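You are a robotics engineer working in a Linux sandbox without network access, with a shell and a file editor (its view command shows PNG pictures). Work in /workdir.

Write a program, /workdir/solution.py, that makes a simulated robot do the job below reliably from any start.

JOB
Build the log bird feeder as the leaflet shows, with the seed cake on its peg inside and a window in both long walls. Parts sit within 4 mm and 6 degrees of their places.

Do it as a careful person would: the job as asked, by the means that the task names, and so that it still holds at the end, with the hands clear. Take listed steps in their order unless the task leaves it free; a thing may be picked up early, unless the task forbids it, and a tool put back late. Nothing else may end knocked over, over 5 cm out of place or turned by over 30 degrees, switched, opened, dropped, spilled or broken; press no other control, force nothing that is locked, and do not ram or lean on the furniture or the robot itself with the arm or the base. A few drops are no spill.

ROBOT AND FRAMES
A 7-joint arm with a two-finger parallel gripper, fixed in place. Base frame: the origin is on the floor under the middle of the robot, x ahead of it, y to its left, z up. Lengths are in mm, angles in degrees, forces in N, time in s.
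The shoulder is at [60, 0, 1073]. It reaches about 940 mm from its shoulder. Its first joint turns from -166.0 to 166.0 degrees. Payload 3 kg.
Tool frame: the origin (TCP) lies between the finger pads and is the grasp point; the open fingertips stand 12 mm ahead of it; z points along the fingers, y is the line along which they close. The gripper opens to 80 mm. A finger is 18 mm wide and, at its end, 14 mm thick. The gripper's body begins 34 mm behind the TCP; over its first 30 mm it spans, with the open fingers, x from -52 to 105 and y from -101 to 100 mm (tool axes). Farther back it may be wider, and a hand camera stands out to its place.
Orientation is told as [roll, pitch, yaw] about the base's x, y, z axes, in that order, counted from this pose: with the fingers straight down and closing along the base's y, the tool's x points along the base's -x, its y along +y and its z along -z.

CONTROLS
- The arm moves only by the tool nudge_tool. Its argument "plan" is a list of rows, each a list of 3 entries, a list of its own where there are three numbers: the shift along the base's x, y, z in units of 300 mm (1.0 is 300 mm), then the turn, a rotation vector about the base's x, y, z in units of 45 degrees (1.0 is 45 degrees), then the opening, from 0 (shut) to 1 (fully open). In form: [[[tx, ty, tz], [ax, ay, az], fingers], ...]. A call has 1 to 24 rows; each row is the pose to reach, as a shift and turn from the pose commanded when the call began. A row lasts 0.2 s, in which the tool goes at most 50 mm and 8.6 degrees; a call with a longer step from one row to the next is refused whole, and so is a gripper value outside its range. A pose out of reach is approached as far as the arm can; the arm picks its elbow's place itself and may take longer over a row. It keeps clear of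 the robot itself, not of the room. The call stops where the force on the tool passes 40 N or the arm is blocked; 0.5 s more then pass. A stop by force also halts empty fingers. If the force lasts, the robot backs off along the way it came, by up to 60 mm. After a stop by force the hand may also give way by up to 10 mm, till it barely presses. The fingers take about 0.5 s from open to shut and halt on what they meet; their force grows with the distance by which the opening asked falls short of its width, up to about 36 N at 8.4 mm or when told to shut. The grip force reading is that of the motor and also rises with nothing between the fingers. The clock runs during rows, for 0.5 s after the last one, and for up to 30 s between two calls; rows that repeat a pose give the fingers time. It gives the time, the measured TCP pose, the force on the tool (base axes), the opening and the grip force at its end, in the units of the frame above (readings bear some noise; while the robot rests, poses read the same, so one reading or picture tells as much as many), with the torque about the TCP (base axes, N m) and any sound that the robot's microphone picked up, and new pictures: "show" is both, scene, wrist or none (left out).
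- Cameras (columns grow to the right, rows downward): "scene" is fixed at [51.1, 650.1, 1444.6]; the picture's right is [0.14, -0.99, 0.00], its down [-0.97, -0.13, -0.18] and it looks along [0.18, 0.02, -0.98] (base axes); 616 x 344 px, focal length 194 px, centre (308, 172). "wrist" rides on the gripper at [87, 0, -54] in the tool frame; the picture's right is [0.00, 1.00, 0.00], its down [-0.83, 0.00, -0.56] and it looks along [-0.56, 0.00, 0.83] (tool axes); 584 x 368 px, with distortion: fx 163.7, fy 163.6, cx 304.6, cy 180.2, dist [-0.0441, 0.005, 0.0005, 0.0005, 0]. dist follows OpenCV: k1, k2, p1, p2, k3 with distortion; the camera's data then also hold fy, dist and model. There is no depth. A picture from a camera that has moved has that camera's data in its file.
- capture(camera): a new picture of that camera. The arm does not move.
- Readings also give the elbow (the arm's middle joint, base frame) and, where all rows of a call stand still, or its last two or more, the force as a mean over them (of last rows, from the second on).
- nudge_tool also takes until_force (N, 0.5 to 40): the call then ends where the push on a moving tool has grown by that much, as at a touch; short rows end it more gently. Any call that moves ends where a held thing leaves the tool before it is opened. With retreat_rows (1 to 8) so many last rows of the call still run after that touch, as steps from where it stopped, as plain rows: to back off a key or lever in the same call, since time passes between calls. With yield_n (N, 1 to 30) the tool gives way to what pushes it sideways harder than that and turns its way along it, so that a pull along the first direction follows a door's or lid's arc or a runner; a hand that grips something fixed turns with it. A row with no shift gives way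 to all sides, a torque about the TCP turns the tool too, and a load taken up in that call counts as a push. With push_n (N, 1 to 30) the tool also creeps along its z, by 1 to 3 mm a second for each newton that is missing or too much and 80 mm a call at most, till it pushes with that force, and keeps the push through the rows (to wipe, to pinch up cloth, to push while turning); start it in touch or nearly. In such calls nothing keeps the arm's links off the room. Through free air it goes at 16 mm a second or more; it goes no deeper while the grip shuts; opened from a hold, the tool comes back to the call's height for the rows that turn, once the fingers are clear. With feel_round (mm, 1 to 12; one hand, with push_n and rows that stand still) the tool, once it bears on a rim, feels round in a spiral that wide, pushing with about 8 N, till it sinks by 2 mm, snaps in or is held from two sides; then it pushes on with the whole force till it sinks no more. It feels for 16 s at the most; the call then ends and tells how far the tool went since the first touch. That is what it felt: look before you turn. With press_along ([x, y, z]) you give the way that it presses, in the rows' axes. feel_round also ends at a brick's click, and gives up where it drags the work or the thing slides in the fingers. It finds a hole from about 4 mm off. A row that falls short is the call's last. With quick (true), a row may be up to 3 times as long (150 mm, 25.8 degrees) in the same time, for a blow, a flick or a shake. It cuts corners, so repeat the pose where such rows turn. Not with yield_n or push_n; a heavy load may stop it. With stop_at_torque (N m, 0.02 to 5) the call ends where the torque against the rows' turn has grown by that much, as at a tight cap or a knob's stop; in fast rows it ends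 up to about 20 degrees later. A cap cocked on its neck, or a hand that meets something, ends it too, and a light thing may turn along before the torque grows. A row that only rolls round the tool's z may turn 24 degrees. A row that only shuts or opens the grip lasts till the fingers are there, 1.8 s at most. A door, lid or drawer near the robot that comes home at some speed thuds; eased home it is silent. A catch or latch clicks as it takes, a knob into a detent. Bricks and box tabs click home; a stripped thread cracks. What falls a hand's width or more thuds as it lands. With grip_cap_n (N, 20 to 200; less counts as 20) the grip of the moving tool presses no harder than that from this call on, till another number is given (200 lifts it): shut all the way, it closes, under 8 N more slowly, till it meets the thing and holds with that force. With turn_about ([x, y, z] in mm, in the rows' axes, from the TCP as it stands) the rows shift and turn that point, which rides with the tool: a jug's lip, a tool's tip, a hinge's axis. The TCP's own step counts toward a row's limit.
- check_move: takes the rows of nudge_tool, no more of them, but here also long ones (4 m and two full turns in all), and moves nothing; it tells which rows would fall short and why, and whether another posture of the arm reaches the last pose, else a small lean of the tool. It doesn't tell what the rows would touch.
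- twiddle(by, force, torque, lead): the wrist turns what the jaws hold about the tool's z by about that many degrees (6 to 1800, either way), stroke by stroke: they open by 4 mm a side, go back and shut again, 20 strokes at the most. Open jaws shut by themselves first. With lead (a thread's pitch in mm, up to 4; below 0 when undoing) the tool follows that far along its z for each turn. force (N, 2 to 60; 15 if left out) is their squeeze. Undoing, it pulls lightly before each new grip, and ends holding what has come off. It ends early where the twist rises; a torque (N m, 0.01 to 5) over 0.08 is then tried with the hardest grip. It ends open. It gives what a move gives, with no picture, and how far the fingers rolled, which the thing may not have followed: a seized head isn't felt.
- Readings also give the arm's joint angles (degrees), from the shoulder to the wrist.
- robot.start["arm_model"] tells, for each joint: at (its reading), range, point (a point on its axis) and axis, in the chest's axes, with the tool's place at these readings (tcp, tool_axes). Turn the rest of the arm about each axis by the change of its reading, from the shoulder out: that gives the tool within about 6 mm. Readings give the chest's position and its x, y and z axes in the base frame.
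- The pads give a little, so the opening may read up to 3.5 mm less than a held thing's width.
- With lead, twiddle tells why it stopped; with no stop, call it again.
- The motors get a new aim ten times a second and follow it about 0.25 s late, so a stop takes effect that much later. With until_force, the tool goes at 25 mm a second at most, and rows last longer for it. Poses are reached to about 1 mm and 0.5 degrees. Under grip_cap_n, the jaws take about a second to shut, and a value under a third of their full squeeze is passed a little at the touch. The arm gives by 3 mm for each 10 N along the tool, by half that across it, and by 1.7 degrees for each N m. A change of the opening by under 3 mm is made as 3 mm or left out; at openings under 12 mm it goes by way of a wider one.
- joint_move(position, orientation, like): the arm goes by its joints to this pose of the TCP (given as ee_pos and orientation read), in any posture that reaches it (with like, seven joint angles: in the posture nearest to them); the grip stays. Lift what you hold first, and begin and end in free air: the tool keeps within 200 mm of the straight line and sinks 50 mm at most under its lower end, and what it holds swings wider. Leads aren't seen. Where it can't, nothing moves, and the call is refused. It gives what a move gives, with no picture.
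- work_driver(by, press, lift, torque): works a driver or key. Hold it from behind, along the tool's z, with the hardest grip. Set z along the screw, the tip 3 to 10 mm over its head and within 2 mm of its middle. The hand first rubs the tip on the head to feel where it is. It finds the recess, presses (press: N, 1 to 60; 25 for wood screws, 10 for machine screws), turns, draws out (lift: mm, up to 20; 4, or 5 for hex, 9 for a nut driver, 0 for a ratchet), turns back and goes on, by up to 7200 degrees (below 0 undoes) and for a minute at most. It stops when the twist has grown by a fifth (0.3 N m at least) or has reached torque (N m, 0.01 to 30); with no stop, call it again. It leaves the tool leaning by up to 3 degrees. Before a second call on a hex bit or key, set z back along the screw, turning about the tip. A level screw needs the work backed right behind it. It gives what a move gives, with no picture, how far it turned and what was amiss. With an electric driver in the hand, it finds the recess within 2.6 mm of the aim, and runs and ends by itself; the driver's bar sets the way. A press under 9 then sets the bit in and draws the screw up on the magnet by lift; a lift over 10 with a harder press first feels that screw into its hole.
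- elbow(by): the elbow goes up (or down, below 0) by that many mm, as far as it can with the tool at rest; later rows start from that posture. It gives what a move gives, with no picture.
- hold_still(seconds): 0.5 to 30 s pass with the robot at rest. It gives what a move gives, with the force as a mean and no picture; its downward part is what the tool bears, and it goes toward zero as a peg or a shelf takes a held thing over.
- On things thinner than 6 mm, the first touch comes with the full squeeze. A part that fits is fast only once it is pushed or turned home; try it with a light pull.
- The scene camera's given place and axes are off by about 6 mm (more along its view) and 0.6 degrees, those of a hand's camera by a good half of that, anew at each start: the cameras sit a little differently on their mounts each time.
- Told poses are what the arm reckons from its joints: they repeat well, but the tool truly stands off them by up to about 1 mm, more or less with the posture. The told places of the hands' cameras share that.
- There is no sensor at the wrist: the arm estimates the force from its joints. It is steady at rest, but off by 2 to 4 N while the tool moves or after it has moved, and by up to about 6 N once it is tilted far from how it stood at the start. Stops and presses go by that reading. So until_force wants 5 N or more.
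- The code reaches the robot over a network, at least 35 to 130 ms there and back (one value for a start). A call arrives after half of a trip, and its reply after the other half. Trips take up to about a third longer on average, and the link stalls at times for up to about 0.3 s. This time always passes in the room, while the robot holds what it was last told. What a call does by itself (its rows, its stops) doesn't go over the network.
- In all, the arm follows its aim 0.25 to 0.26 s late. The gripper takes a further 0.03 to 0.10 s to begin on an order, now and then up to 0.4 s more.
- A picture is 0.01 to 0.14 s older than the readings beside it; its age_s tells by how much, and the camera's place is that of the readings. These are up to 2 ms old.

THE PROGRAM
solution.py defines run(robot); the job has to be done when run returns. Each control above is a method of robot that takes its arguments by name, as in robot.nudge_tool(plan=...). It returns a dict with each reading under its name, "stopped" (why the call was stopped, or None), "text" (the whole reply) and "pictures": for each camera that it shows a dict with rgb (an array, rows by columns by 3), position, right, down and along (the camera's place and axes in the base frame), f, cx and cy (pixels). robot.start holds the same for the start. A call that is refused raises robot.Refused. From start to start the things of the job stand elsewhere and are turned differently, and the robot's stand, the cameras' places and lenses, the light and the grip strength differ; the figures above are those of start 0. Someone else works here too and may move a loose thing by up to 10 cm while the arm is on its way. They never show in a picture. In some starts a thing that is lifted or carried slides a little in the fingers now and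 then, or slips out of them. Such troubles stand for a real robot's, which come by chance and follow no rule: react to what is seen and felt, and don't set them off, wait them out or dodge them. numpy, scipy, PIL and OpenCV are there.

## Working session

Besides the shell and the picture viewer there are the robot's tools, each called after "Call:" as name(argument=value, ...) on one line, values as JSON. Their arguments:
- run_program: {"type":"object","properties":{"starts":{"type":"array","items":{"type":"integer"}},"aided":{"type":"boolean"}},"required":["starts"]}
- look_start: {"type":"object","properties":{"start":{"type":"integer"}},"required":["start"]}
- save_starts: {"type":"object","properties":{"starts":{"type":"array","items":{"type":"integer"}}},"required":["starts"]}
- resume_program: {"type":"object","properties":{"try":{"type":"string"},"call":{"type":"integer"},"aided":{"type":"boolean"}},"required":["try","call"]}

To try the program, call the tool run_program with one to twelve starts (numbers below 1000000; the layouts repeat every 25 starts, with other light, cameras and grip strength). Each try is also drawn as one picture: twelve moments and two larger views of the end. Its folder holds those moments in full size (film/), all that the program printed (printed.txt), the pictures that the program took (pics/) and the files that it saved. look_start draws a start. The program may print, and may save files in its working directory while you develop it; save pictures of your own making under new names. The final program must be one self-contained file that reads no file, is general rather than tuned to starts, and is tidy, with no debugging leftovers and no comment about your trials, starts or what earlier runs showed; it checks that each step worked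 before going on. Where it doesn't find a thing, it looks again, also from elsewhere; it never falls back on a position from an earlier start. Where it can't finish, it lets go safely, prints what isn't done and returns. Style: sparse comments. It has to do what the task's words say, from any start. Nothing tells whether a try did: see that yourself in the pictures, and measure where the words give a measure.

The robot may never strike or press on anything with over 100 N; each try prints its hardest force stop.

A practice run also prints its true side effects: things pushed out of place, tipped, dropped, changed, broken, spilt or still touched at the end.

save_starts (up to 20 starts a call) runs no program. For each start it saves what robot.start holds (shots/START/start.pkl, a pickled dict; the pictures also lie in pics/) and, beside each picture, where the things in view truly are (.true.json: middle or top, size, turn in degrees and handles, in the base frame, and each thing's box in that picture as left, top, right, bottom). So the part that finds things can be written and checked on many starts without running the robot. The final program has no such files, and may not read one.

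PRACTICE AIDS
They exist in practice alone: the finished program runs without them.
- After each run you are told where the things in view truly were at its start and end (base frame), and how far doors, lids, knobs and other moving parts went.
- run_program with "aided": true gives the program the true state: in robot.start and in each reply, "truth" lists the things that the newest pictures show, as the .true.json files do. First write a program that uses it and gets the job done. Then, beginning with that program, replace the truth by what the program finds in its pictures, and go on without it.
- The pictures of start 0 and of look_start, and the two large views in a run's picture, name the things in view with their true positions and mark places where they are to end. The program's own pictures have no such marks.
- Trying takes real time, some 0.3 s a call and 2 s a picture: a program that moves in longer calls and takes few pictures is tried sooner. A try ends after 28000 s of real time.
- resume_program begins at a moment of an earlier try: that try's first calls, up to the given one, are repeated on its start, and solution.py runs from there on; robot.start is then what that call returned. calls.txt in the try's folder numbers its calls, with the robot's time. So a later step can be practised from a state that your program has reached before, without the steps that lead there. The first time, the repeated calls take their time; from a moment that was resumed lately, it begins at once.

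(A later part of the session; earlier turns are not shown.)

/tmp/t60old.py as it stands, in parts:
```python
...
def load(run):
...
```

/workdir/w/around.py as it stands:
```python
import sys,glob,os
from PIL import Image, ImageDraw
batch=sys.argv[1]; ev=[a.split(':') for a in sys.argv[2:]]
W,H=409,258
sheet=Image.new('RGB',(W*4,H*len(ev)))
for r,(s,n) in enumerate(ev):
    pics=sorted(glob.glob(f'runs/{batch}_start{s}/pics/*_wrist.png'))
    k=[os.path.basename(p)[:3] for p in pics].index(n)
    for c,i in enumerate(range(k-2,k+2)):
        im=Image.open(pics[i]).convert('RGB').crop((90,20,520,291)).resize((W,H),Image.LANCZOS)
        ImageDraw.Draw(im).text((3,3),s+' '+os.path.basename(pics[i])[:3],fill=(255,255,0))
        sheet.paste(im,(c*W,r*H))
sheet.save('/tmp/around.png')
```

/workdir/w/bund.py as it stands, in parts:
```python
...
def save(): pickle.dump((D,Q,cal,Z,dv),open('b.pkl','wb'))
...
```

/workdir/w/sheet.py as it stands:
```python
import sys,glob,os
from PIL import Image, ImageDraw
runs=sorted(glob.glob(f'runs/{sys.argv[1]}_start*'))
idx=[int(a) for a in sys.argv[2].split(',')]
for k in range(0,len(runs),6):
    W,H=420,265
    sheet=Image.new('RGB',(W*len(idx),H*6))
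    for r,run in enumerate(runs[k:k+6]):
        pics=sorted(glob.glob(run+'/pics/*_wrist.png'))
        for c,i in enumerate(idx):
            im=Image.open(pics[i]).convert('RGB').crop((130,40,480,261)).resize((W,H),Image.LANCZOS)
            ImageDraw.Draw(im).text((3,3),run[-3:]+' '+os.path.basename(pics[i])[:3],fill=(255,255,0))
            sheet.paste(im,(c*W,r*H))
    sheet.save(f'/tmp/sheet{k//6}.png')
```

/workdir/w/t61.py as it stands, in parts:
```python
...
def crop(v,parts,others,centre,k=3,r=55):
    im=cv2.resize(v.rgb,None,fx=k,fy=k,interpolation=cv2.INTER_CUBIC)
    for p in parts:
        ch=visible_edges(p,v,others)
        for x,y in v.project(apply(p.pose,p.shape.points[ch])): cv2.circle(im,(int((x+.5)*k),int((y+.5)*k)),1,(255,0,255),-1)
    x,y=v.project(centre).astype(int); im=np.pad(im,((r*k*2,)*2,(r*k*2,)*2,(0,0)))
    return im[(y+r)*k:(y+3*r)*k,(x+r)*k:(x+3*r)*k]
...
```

Call:
run_program(starts=[623,624,625,626,627,628,629,630,631,632,633,634])

```text
start 623: the program ran to its end; ended at 745 s after 449 calls; force stops 0; side effects: none; picture: runs/072_start623/film.png
truly, at the start (base frame, mm): feeder floor middle [519.0, 113.0, 758.0], turned 89.0 degrees; seed cake middle [349.0, 208.0, 752.0], turned 79.0 degrees; short log middle [409.0, 545.0, 752.0], turned 88.0 degrees; short log middle [349.0, 571.0, 752.0], turned 79.0 degrees; window log middle [771.0, 506.0, 752.0], turned 28.0 degrees; window log middle [580.0, 513.0, 752.0], turned 21.0 degrees; short log middle [398.0, 416.0, 752.0], turned 0.0 degrees; short log middle [411.0, 359.0, 752.0], turned 0.0 degrees; window log middle [594.0, 415.0, 752.0], turned -2.0 degrees; window log middle [588.0, 374.0, 752.0], turned 0.0 degrees; short log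 middle [421.0, 322.0, 752.0], turned 1.0 degrees; short log middle [407.0, 268.0, 752.0], turned -1.0 degrees; gable middle [599.0, 329.0, 764.0], turned 4.0 degrees; roof half middle [616.0, -87.0, 750.0], turned -91.0 degrees; gable middle [586.0, 252.0, 764.0], turned 9.0 degrees; roof half middle [619.0, -254.0, 750.0], turned 41.0 degrees
truly, at the end (base frame, mm): feeder floor middle [518.0, 113.0, 758.0], turned 89.0 degrees; window log middle [460.0, 114.0, 780.0], turned 90.0 degrees; short log middle [503.0, 56.0, 768.0], turned -1.0 degrees; gable middle [548.0, 113.0, 842.0], turned 90.0 degrees; roof half middle [503.0, 51.0, 854.0], turned -90.0 degrees; gable middle [459.0, 114.0, 842.0], turned 89.0 degrees; roof half middle [504.0, 175.0, 854.0], turned 89.0 degrees; ridge beam middle [503.0, 113.0, 866.0], turned 180.0 degrees; leaflet middle [820.0, 120.0, 873.0], turned -91.0 degrees
The bird feeder is built.

start 624: the program ran to its end; ended at 622 s after 403 calls; force stops 0; side effects: none; picture: runs/072_start624/film.png
truly, at the start (base frame, mm): feeder floor middle [470.0, 343.0, 758.0], turned -45.0 degrees; seed cake middle [645.0, 102.0, 752.0], turned 120.0 degrees; short log middle [89.0, 564.0, 752.0], turned 44.0 degrees; short log middle [147.0, 486.0, 752.0], turned -109.0 degrees; window log middle [311.0, 824.0, 752.0], turned 113.0 degrees; window log middle [250.0, 656.0, 752.0], turned 30.0 degrees; short log middle [152.0, 719.0, 752.0], turned 33.0 degrees; short log middle [187.0, 394.0, 752.0], turned 20.0 degrees; window log middle [307.0, 625.0, 752.0], turned 46.0 degrees; window log middle [335.0, 599.0, 752.0], turned 45.0 degrees; short log middle [302.0, 274.0, 752.0], turned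 -96.0 degrees; short log middle [251.0, 361.0, 752.0], turned 45.0 degrees; gable middle [431.0, 539.0, 764.0], turned -151.0 degrees; roof half middle [668.0, 278.0, 750.0], turned -39.0 degrees; gable middle [570.0, 462.0, 764.0], turned 120.0 degrees; roof half middle [825.0, 181.0, 750.0], turned 167.0 degrees
truly, at the end (base frame, mm): feeder floor middle [470.0, 344.0, 758.0], turned -45.0 degrees; window log middle [449.0, 324.0, 780.0], turned 136.0 degrees; short log middle [439.0, 395.0, 817.0], turned 46.0 degrees; window log middle [450.0, 323.0, 805.0], turned 136.0 degrees; gable middle [451.0, 323.0, 842.0], turned -44.0 degrees; roof half middle [526.0, 311.0, 854.0], turned -44.0 degrees; gable middle [512.0, 386.0, 842.0], turned 136.0 degrees; roof half middle [437.0, 397.0, 854.0], turned 136.0 degrees; ridge beam middle [481.0, 354.0, 866.0], turned 46.0 degrees; perch middle [419.0, 292.0, 773.0], turned -44.0 degrees; leaflet middle [669.0, 618.0, 873.0], turned -46.0 degrees
The bird feeder is built.

start 625: the program ran to its end; ended at 701 s after 437 calls; force stops 0; side effects: none; picture: runs/072_start625/film.png
truly, at the start (base frame, mm): feeder floor middle [406.0, 503.0, 758.0], turned -131.0 degrees; seed cake middle [406.0, 289.0, 752.0], turned -23.0 degrees; short log middle [-73.0, 679.0, 752.0], turned -159.0 degrees; short log middle [4.0, 605.0, 752.0], turned -137.0 degrees; window log middle [73.0, 826.0, 752.0], turned 77.0 degrees; window log middle [143.0, 739.0, 752.0], turned 43.0 degrees; short log middle [59.0, 553.0, 752.0], turned 76.0 degrees; short log middle [218.0, 349.0, 752.0], turned -69.0 degrees; window log middle [175.0, 691.0, 752.0], turned 50.0 degrees; window log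 middle [222.0, 680.0, 752.0], turned 45.0 degrees; short log middle [126.0, 504.0, 752.0], turned 52.0 degrees; short log middle [146.0, 456.0, 752.0], turned 47.0 degrees; gable middle [253.0, 642.0, 764.0], turned -135.0 degrees; roof half middle [552.0, 381.0, 750.0], turned -38.0 degrees; gable middle [297.0, 624.0, 764.0], turned 46.0 degrees; roof half middle [725.0, 305.0, 750.0], turned -110.0 degrees
truly, at the end (base frame, mm): feeder floor middle [406.0, 504.0, 758.0], turned -131.0 degrees; gable middle [451.0, 465.0, 842.0], turned -131.0 degrees; roof half middle [459.0, 541.0, 854.0], turned 49.0 degrees; gable middle [385.0, 523.0, 842.0], turned 49.0 degrees; roof half middle [377.0, 448.0, 854.0], turned -131.0 degrees; ridge beam middle [418.0, 494.0, 866.0], turned -41.0 degrees; perch middle [351.0, 553.0, 773.0], turned -131.0 degrees; leaflet middle [532.0, 723.0, 873.0], turned -37.0 degrees
The bird feeder is built.

start 626: the program ran to its end; ended at 618 s after 390 calls; force stops 0; side effects: none; picture: runs/072_start626/film.png
truly, at the start (base frame, mm): 
truly, at the end (base frame, mm): feeder floor middle [616.0, -91.0, 758.0], turned 10.0 degrees; short log middle [556.0, -86.0, 768.0], turned 100.0 degrees; window log middle [621.0, -120.0, 780.0], turned -170.0 degrees; window log middle [606.0, -34.0, 780.0], turned 10.0 degrees; gable middle [607.0, -33.0, 842.0], turned 10.0 degrees; roof half middle [675.0, -66.0, 854.0], turned 9.0 degrees; gable middle [621.0, -120.0, 842.0], turned 10.0 degrees; roof half middle [553.0, -87.0, 854.0], turned -170.0 degrees; ridge beam middle [614.0, -76.0, 866.0], turned -81.0 degrees; perch middle [628.0, -163.0, 773.0], turned 10.0 degrees; leaflet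 middle [906.0, -39.0, 873.0], turned -92.0 degrees
The bird feeder is built.

start 627: the program ran to its end; ended at 604 s after 384 calls; force stops 0; side effects: none; picture: runs/072_start627/film.png
truly, at the start (base frame, mm): 
truly, at the end (base frame, mm): feeder floor middle [377.0, 401.0, 758.0], turned -91.0 degrees; gable middle [348.0, 401.0, 842.0], turned 89.0 degrees; roof half middle [391.0, 339.0, 854.0], turned -91.0 degrees; gable middle [436.0, 400.0, 842.0], turned 89.0 degrees; roof half middle [392.0, 463.0, 854.0], turned 89.0 degrees; ridge beam middle [393.0, 401.0, 866.0], turned 179.0 degrees; leaflet middle [684.0, 586.0, 873.0], turned -43.0 degrees
The bird feeder is built.

start 628: the program ran to its end; ended at 641 s after 419 calls; force stops 0; side effects: none; picture: runs/072_start628/film.png
truly, at the start (base frame, mm): feeder floor middle [530.0, 122.0, 758.0], turned 90.0 degrees; seed cake middle [664.0, -88.0, 752.0], turned -11.0 degrees; short log middle [215.0, 404.0, 752.0], turned 51.0 degrees; short log middle [216.0, 333.0, 752.0], turned 48.0 degrees; window log middle [381.0, 658.0, 752.0], turned 68.0 degrees; window log middle [413.0, 543.0, 752.0], turned 62.0 degrees; short log middle [129.0, 424.0, 752.0], turned 30.0 degrees; short log middle [282.0, 268.0, 752.0], turned 18.0 degrees; window log middle [404.0, 429.0, 752.0], turned 51.0 degrees; window log middle [434.0, 397.0, 752.0], turned 45.0 degrees; short log middle [345.0, 215.0, 752.0], turned 48.0 degrees; short log middle [378.0, 195.0, 752.0], turned 45.0 degrees; gable middle [471.0, 384.0, 764.0], turned 43.0 degrees; roof half middle [748.0, 32.0, 750.0], turned -34.0 degrees; gable middle [671.0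, 277.0, 764.0], turned -42.0 degrees; roof half middle [945.0, -9.0, 750.0], turned -50.0 degrees
truly, at the end (base frame, mm): feeder floor middle [533.0, 123.0, 758.0], turned 89.0 degrees; short log middle [518.0, 66.0, 768.0], turned 0.0 degrees; window log middle [474.0, 124.0, 780.0], turned 90.0 degrees; short log middle [518.0, 66.0, 793.0], turned 0.0 degrees; short log middle [518.0, 182.0, 768.0], turned 0.0 degrees; short log middle [518.0, 65.0, 817.0], turned 0.0 degrees; gable middle [562.0, 123.0, 842.0], turned 89.0 degrees; roof half middle [518.0, 61.0, 854.0], turned -91.0 degrees; gable middle [474.0, 124.0, 842.0], turned -91.0 degrees; roof half middle [519.0, 185.0, 854.0], turned 89.0 degrees; ridge beam middle [519.0, 124.0, 866.0], turned -1.0 degrees; leaflet middle [737.0, 472.0, 873.0], turned -38.0 degrees
The bird feeder is built.

start 629: the program ran to its end; ended at 600 s after 386 calls; force stops 0; side effects: none; picture: runs/072_start629/film.png
truly, at the start (base frame, mm): feeder floor middle [359.0, 496.0, 758.0], turned 100.0 degrees; seed cake middle [436.0, 322.0, 752.0], turned 129.0 degrees; short log middle [-99.0, 311.0, 752.0], turned -34.0 degrees; short log middle [-145.0, 571.0, 752.0], turned 47.0 degrees; window log middle [-2.0, 735.0, 752.0], turned -82.0 degrees; window log middle [-23.0, 501.0, 752.0], turned 97.0 degrees; short log middle [52.0, 351.0, 752.0], turned 83.0 degrees; short log middle [197.0, 337.0, 752.0], turned 104.0 degrees; window log middle [24.0, 543.0, 752.0], turned 90.0 degrees; window log middle [70.0, 549.0, 752.0], turned 96.0 degrees; short log middle [118.0, 339.0, 752.0], turned 101.0 degrees; short log middle [301.0, 297.0, 752.0], turned 139.0 degrees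; gable middle [120.0, 526.0, 764.0], turned -85.0 degrees; roof half middle [545.0, 508.0, 750.0], turned 0.0 degrees; gable middle [202.0, 584.0, 764.0], turned 76.0 degrees; roof half middle [675.0, 584.0, 750.0], turned 176.0 degrees
truly, at the end (base frame, mm): feeder floor middle [360.0, 495.0, 758.0], turned 100.0 degrees; gable middle [301.0, 485.0, 842.0], turned -79.0 degrees; roof half middle [333.0, 554.0, 854.0], turned 101.0 degrees; gable middle [388.0, 501.0, 842.0], turned 101.0 degrees; roof half middle [356.0, 432.0, 854.0], turned -80.0 degrees; ridge beam middle [345.0, 493.0, 866.0], turned -169.0 degrees; perch middle [431.0, 508.0, 773.0], turned 101.0 degrees
The bird feeder is built.

start 630: the program ran to its end; ended at 619 s after 395 calls; force stops 0; side effects: none; picture: runs/072_start630/film.png
truly, at the start (base frame, mm): 
truly, at the end (base frame, mm): feeder floor middle [373.0, 475.0, 758.0], turned 63.0 degrees; gable middle [399.0, 462.0, 842.0], turned 63.0 degrees; roof half middle [388.0, 537.0, 854.0], turned 63.0 degrees; gable middle [321.0, 502.0, 842.0], turned 63.0 degrees; roof half middle [332.0, 427.0, 854.0], turned -117.0 degrees; ridge beam middle [359.0, 482.0, 866.0], turned -27.0 degrees; leaflet middle [543.0, 717.0, 873.0], turned -45.0 degrees
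The bird feeder is built.

start 631: the program ran to its end; ended at 798 s after 505 calls; force stops 1, the hardest at 40 N; side effects: none; picture: runs/072_start631/film.png
truly, at the start (base frame, mm): 
truly, at the end (base frame, mm): feeder floor middle [316.0, 326.0, 758.0], turned -132.0 degrees; window log middle [294.0, 346.0, 780.0], turned 48.0 degrees; gable middle [359.0, 286.0, 842.0], turned 49.0 degrees; roof half middle [367.0, 361.0, 854.0], turned 49.0 degrees; gable middle [293.0, 344.0, 842.0], turned 48.0 degrees; roof half middle [285.0, 269.0, 854.0], turned -131.0 degrees; ridge beam middle [326.0, 315.0, 866.0], turned -42.0 degrees; perch middle [262.0, 374.0, 773.0], turned -132.0 degrees
The bird feeder is built.

start 632: the program ran to its end; ended at 653 s after 411 calls; force stops 0; side effects: none; picture: runs/072_start632/film.png
truly, at the start (base frame, mm): 
truly, at the end (base frame, mm): feeder floor middle [357.0, 422.0, 758.0], turned -36.0 degrees; gable middle [341.0, 399.0, 842.0], turned 145.0 degrees; roof half middle [315.0, 471.0, 854.0], turned 145.0 degrees; gable middle [392.0, 471.0, 842.0], turned 145.0 degrees; roof half middle [416.0, 399.0, 854.0], turned -35.0 degrees; ridge beam middle [366.0, 435.0, 866.0], turned -125.0 degrees; leaflet middle [604.0, 664.0, 873.0], turned -47.0 degrees
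The bird feeder is built.

start 633: the program ran to its end; ended at 634 s after 407 calls; force stops 0; side effects: none; picture: runs/072_start633/film.png
truly, at the start (base frame, mm): feeder floor middle [429.0, 286.0, 758.0], turned -43.0 degrees; seed cake middle [577.0, 243.0, 752.0], turned -45.0 degrees; short log middle [134.0, 589.0, 752.0], turned 46.0 degrees; short log middle [165.0, 548.0, 752.0], turned 40.0 degrees; window log middle [302.0, 738.0, 752.0], turned 73.0 degrees; window log middle [205.0, 813.0, 752.0], turned 56.0 degrees; short log middle [203.0, 522.0, 752.0], turned 45.0 degrees; short log middle [225.0, 482.0, 752.0], turned 41.0 degrees; window log middle [332.0, 635.0, 752.0], turned 45.0 degrees; window log middle [368.0, 603.0, 752.0], turned 45.0 degrees; short log middle [94.0, 660.0, 752.0], turned 69.0 degrees; short log middle [305.0, 432.0, 752.0], turned -85.0 degrees; gable middle [387.0, 570.0, 764.0], turned 45.0 degrees; roof half middle [711.0, 302.0, 750.0], turned -49.0 degrees; gable middle [529.0, 538.0, 764.0], turned 95.0 degrees; roof half middle [767.0, 115.0, 750.0], turned -5.0 degrees
truly, at the end (base frame, mm): feeder floor middle [430.0, 287.0, 758.0], turned -43.0 degrees; gable middle [411.0, 265.0, 842.0], turned 138.0 degrees; roof half middle [487.0, 256.0, 854.0], turned -42.0 degrees; gable middle [470.0, 331.0, 842.0], turned 138.0 degrees; roof half middle [395.0, 339.0, 854.0], turned 138.0 degrees; ridge beam middle [440.0, 298.0, 866.0], turned -132.0 degrees
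The bird feeder is built.

start 634: the program ran to its end; ended at 724 s after 422 calls; force stops 0; side effects: none; picture: runs/072_start634/film.png
truly, at the start (base frame, mm): 
truly, at the end (base frame, mm): feeder floor middle [494.0, 475.0, 758.0], turned -137.0 degrees; short log middle [546.0, 505.0, 817.0], turned 133.0 degrees; short log middle [547.0, 505.0, 793.0], turned 133.0 degrees; window log middle [475.0, 497.0, 780.0], turned -137.0 degrees; short log middle [463.0, 425.0, 793.0], turned 133.0 degrees; short log middle [463.0, 425.0, 768.0], turned 133.0 degrees; short log middle [547.0, 505.0, 768.0], turned 133.0 degrees; gable middle [534.0, 433.0, 842.0], turned 43.0 degrees; roof half middle [460.0, 422.0, 854.0], turned -137.0 degrees; gable middle [474.0, 497.0, 842.0], turned 43.0 degrees; roof half middle [550.0, 507.0, 854.0], turned 43.0 degrees; ridge beam middle [504.0, 465.0, 866.0], turned -47.0 degrees; perch middle [444.0, 529.0, 773.0], turned -137.0 degrees; leaflet middle [712.0, 632.0, 873.0], turned -41.0 degrees
The bird feeder is built.
```

```bash
cd /workdir; python3 w/sheet.py 072 -14,-3,-2,-1; python3 w/searches.py 072; cat w/searches.py; grep -v "nudge_tool$\|capture$" runs/072_start631/calls.txt | head; cat runs/072_start631/printed.txt
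```

```text
623 194:1005 198:1010 202:1010 338:1005 426:1005 447:1052 489:1039 491:1038
624 082:1004 440:1038 442:1037
625 076:1026 082:1004 390:1044 392:1043 396:1025 476:1038 478:1038
626 426:1038 428:1037
627 078:1004 420:1038 422:1038
628 457:1038 459:1038
629 208:1004 423:1037 425:1037
630 432:1038 434:1038
631 100:1018 130:1004 280:1005 467:1045 469:1044 473:1026 476:1026 521:1005 547:1039 549:1038
632 096:1046 098:1045 447:1038 450:1039
633 399:1004 444:1037 447:1037
634 159:1004 166:1018 461:1038 463:1036
import sys,glob,json,os,numpy as np
for run in sorted(glob.glob(f'runs/{sys.argv[1]}_start*')):
    out=[]
    for f in sorted(glob.glob(run+'/pics/*_wrist.json')):
        d=json.load(open(f)); p=d['position']; a=d['along']
        out.append((os.path.basename(f)[:3],p[2],a[2]))
    print(run[-3:],' '.join(f"{n}:{z:.0f}" for n,z,a in out if int(n)>75 and z>995))
15 21.9 s joint_move
79 153.5 s joint_move
131 220.3 s joint_move
302 469.3 s joint_move
The bird feeder is built.
```

View /tmp/sheet0.png

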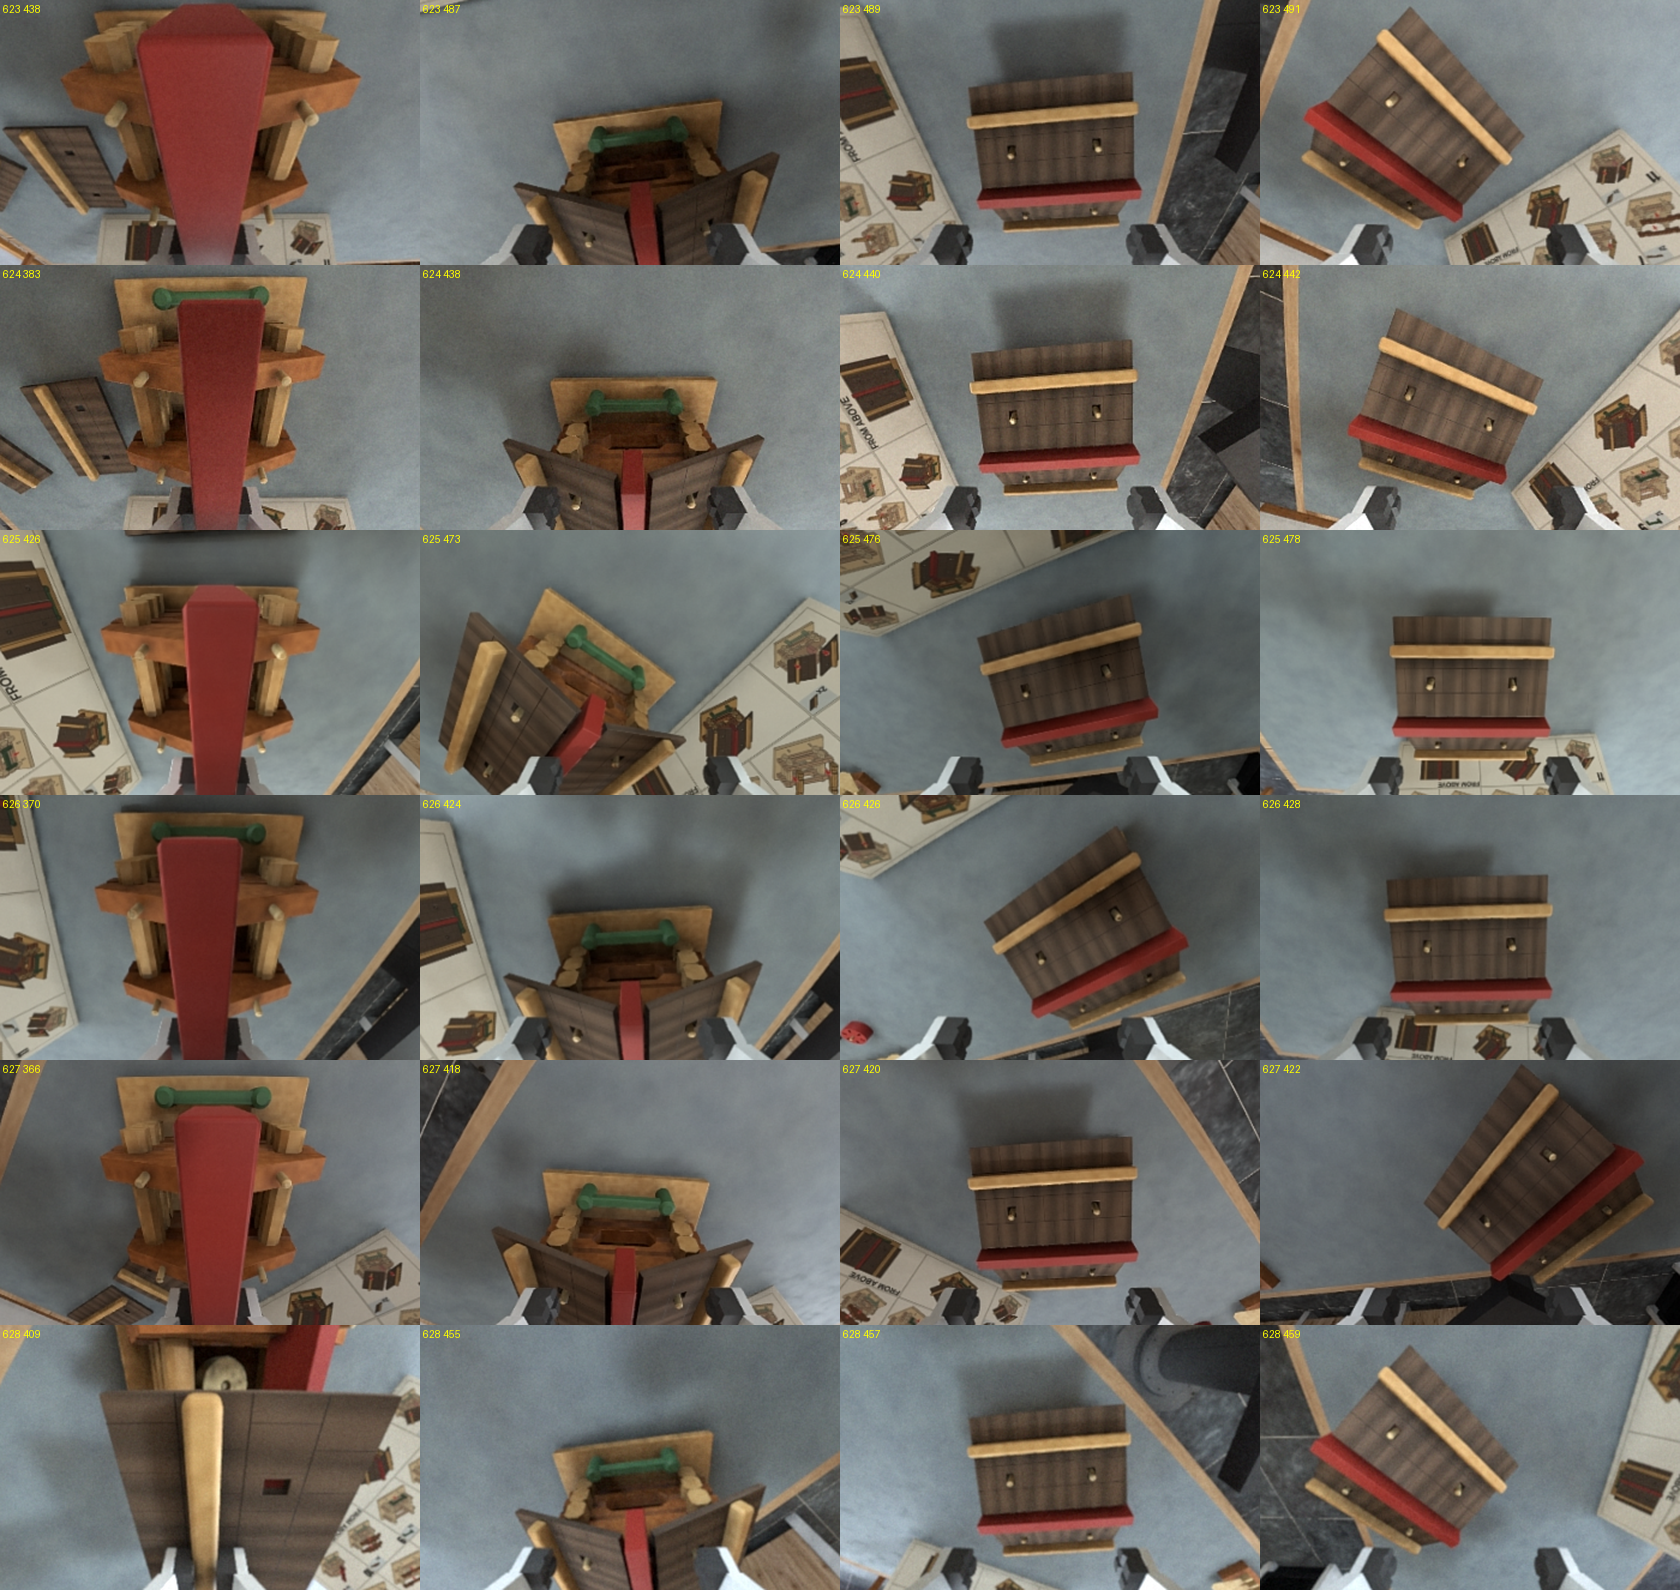

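View /tmp/sheet1.png

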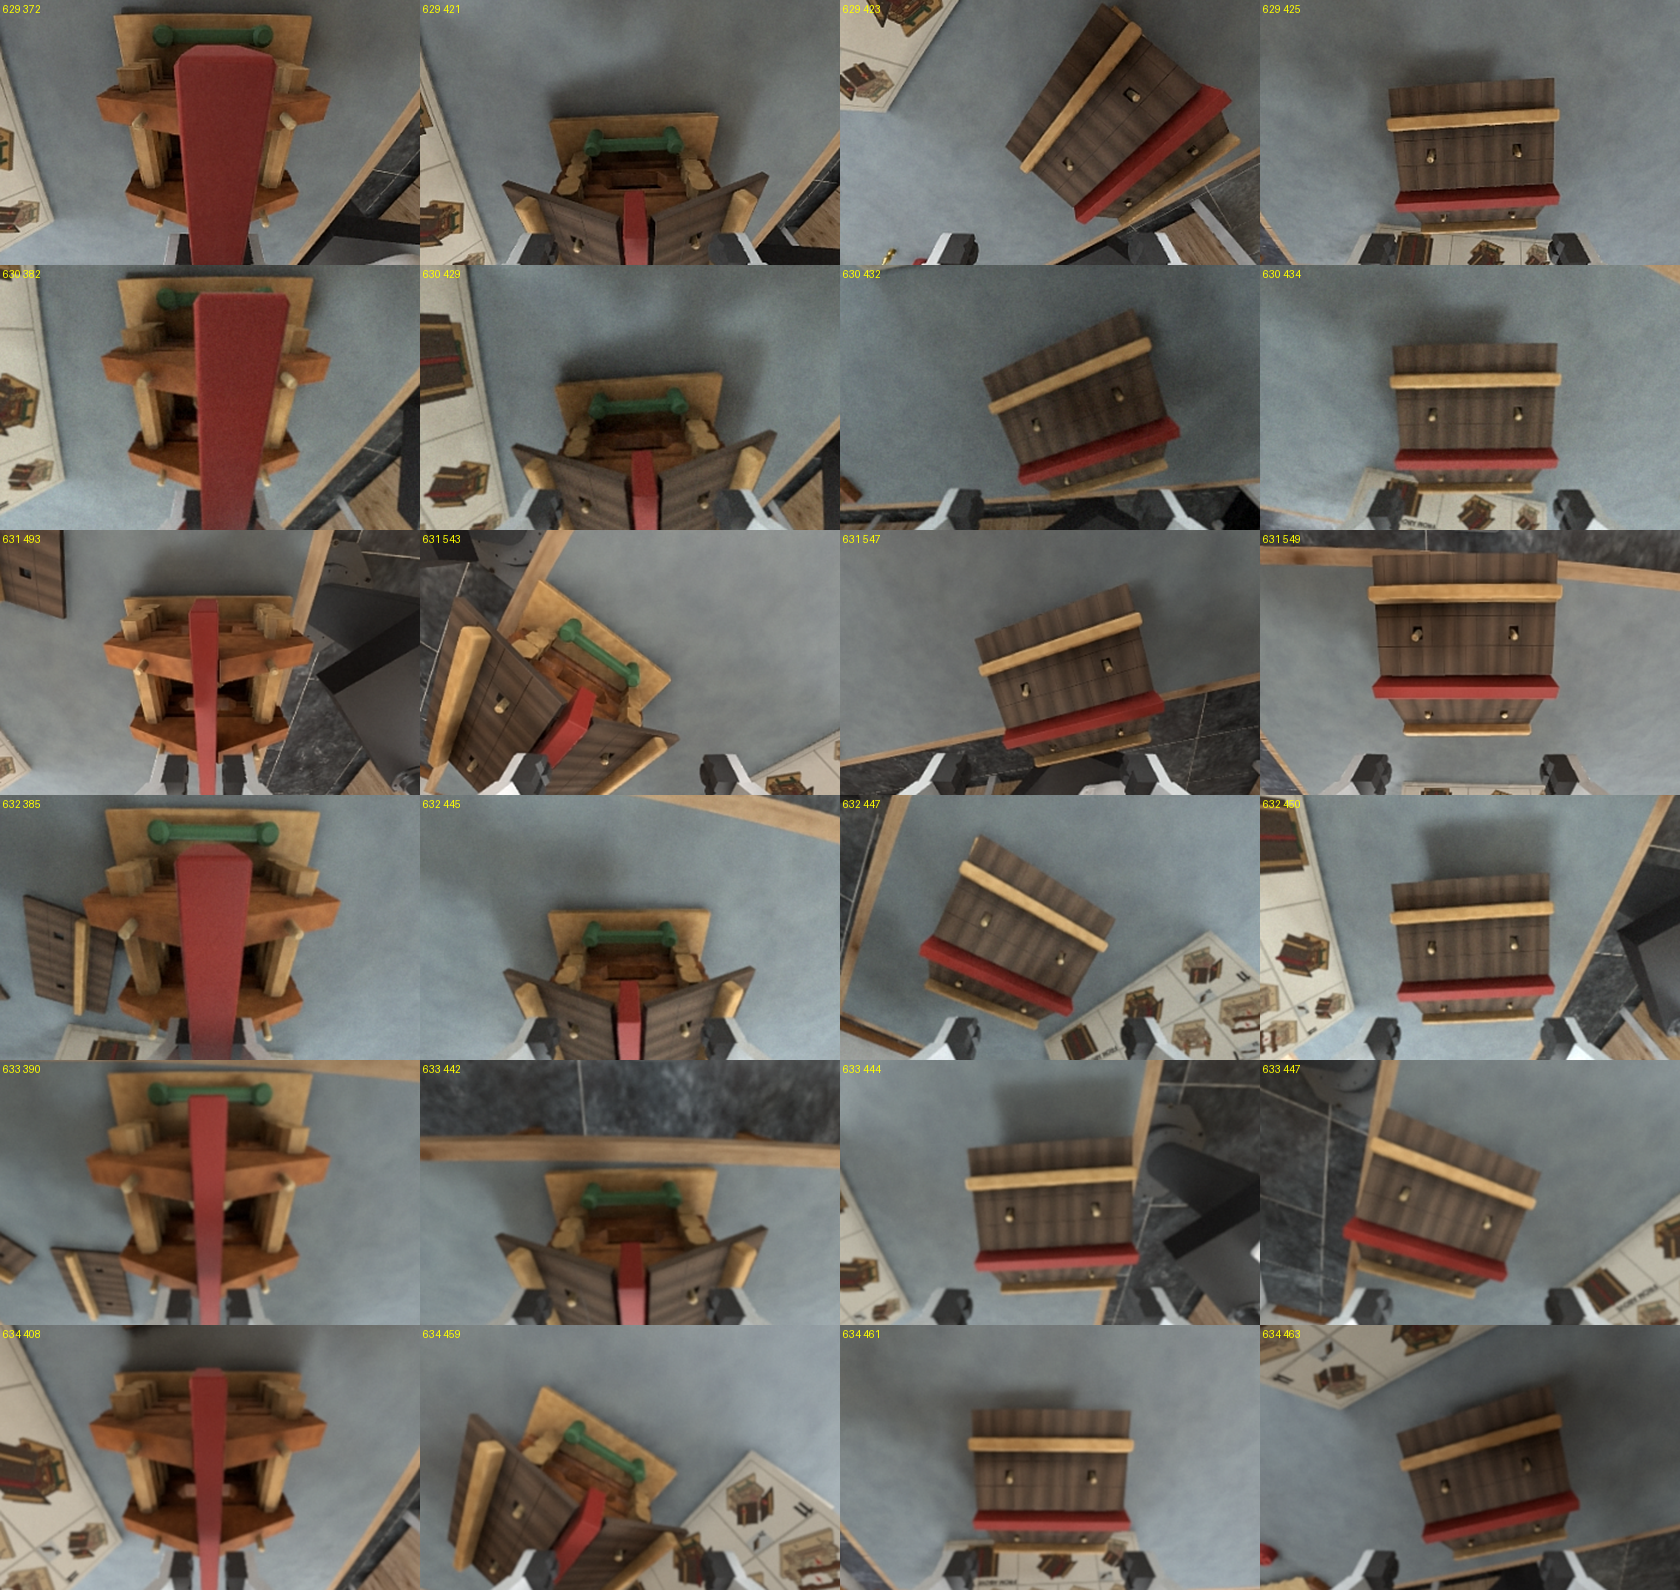

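View /workdir/runs/072_start631/film.png

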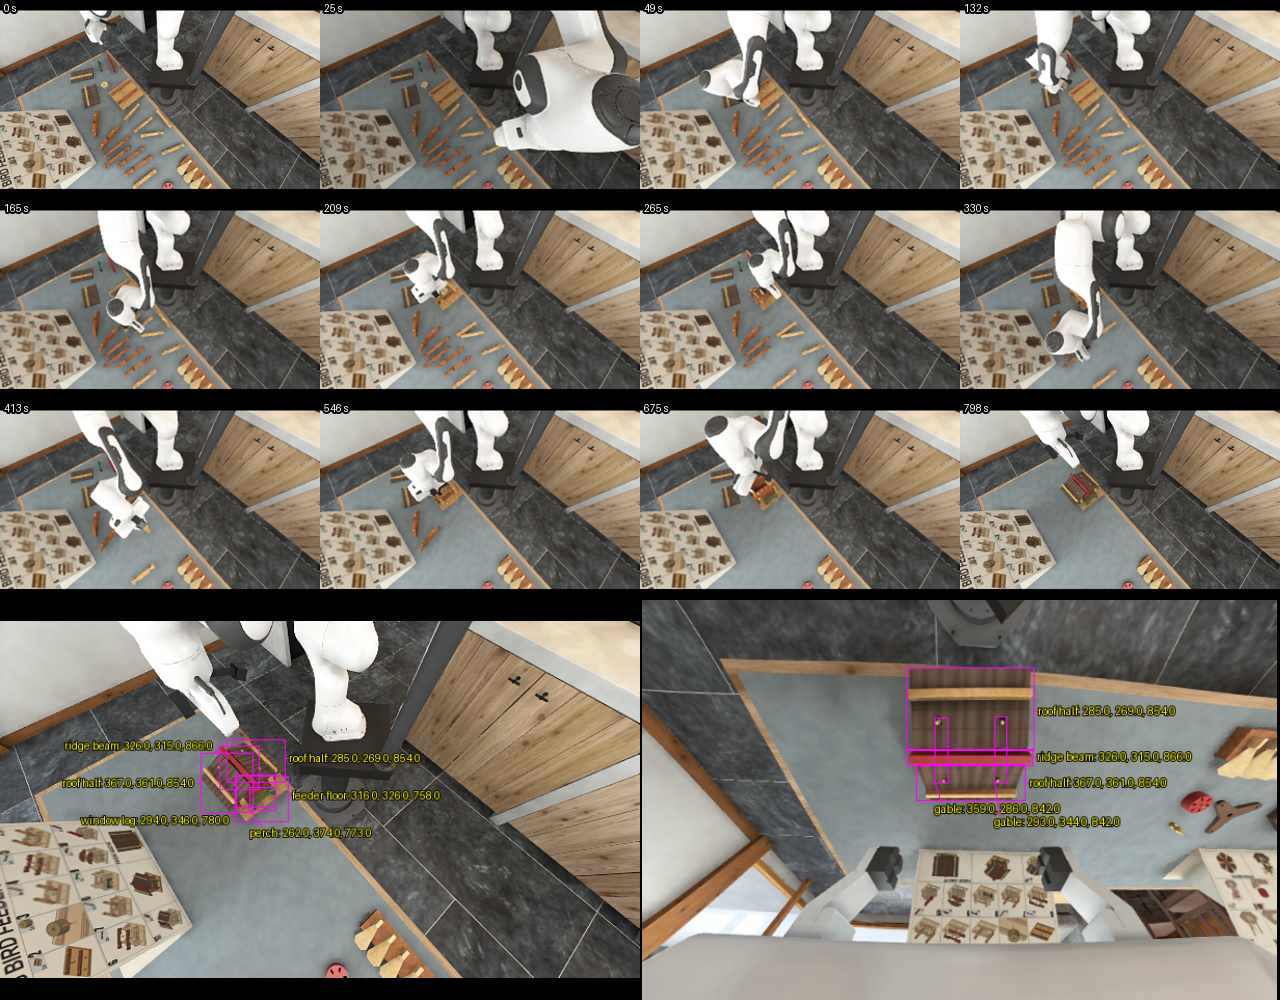

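```bash
cd /workdir; python3 - <<'E'
import glob,os,json,numpy as np,cv2
from PIL import Image, ImageDraw
F={623:(503,113),624:(481,354),625:(418,494),626:(614,-76),627:(393,401),628:(519,124),629:(345,493),630:(359,482),631:(326,315),632:(366,435),633:(440,298),634:(504,465)}
W,H=409,308
sheet=Image.new('RGB',(W*4,H*6))
for r,(s,c) in enumerate(F.items()):
    ps=[]
    for f in sorted(glob.glob(f'runs/072_start{s}/pics/*_wrist.json')):
        d=json.load(open(f)); p=np.array(d['position'])
        if np.hypot(*(p[:2]-c))<135 and 895<p[2]<945 and int(os.path.basename(f)[:3])>200: ps.append((f[:-4]+'png',p[2]))
    def score(f):
        im=np.array(Image.open(f).convert('RGB')).astype(float)[60:230,150:460]
        return ((im[...,0]>1.6*im[...,1])&(abs(im[...,1]-im[...,2])<12)).mean()+((im[...,1]>1.2*im[...,0])&(im[...,1]>1.2*im[...,2])).mean()
    last=[f for f,z in ps if score(f)<0.002]
    first_green=min([int(os.path.basename(f)[:3]) for f,z in ps if score(f)>=0.002] or [999])
    last=[f for f in last if int(os.path.basename(f)[:3])<first_green]
    for k,f in enumerate([last[-4],last[-1]] if len(last)>3 else last[-2:]):
        im=Image.open(f).convert('RGB').crop((150,50,460,283)).resize((W,H),Image.LANCZOS)
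        ImageDraw.Draw(im).text((3,3),f'{s} '+os.path.basename(f)[:3],fill=(255,255,0))
        sheet.paste(im,((r%2*2+k)*W,r//2*H))
sheet.save('/tmp/walls.png')
E
python3 w/around.py 072 623:194 623:447 625:076 625:390 631:100 631:467 632:096 634:166
```

```text
(no output)
```

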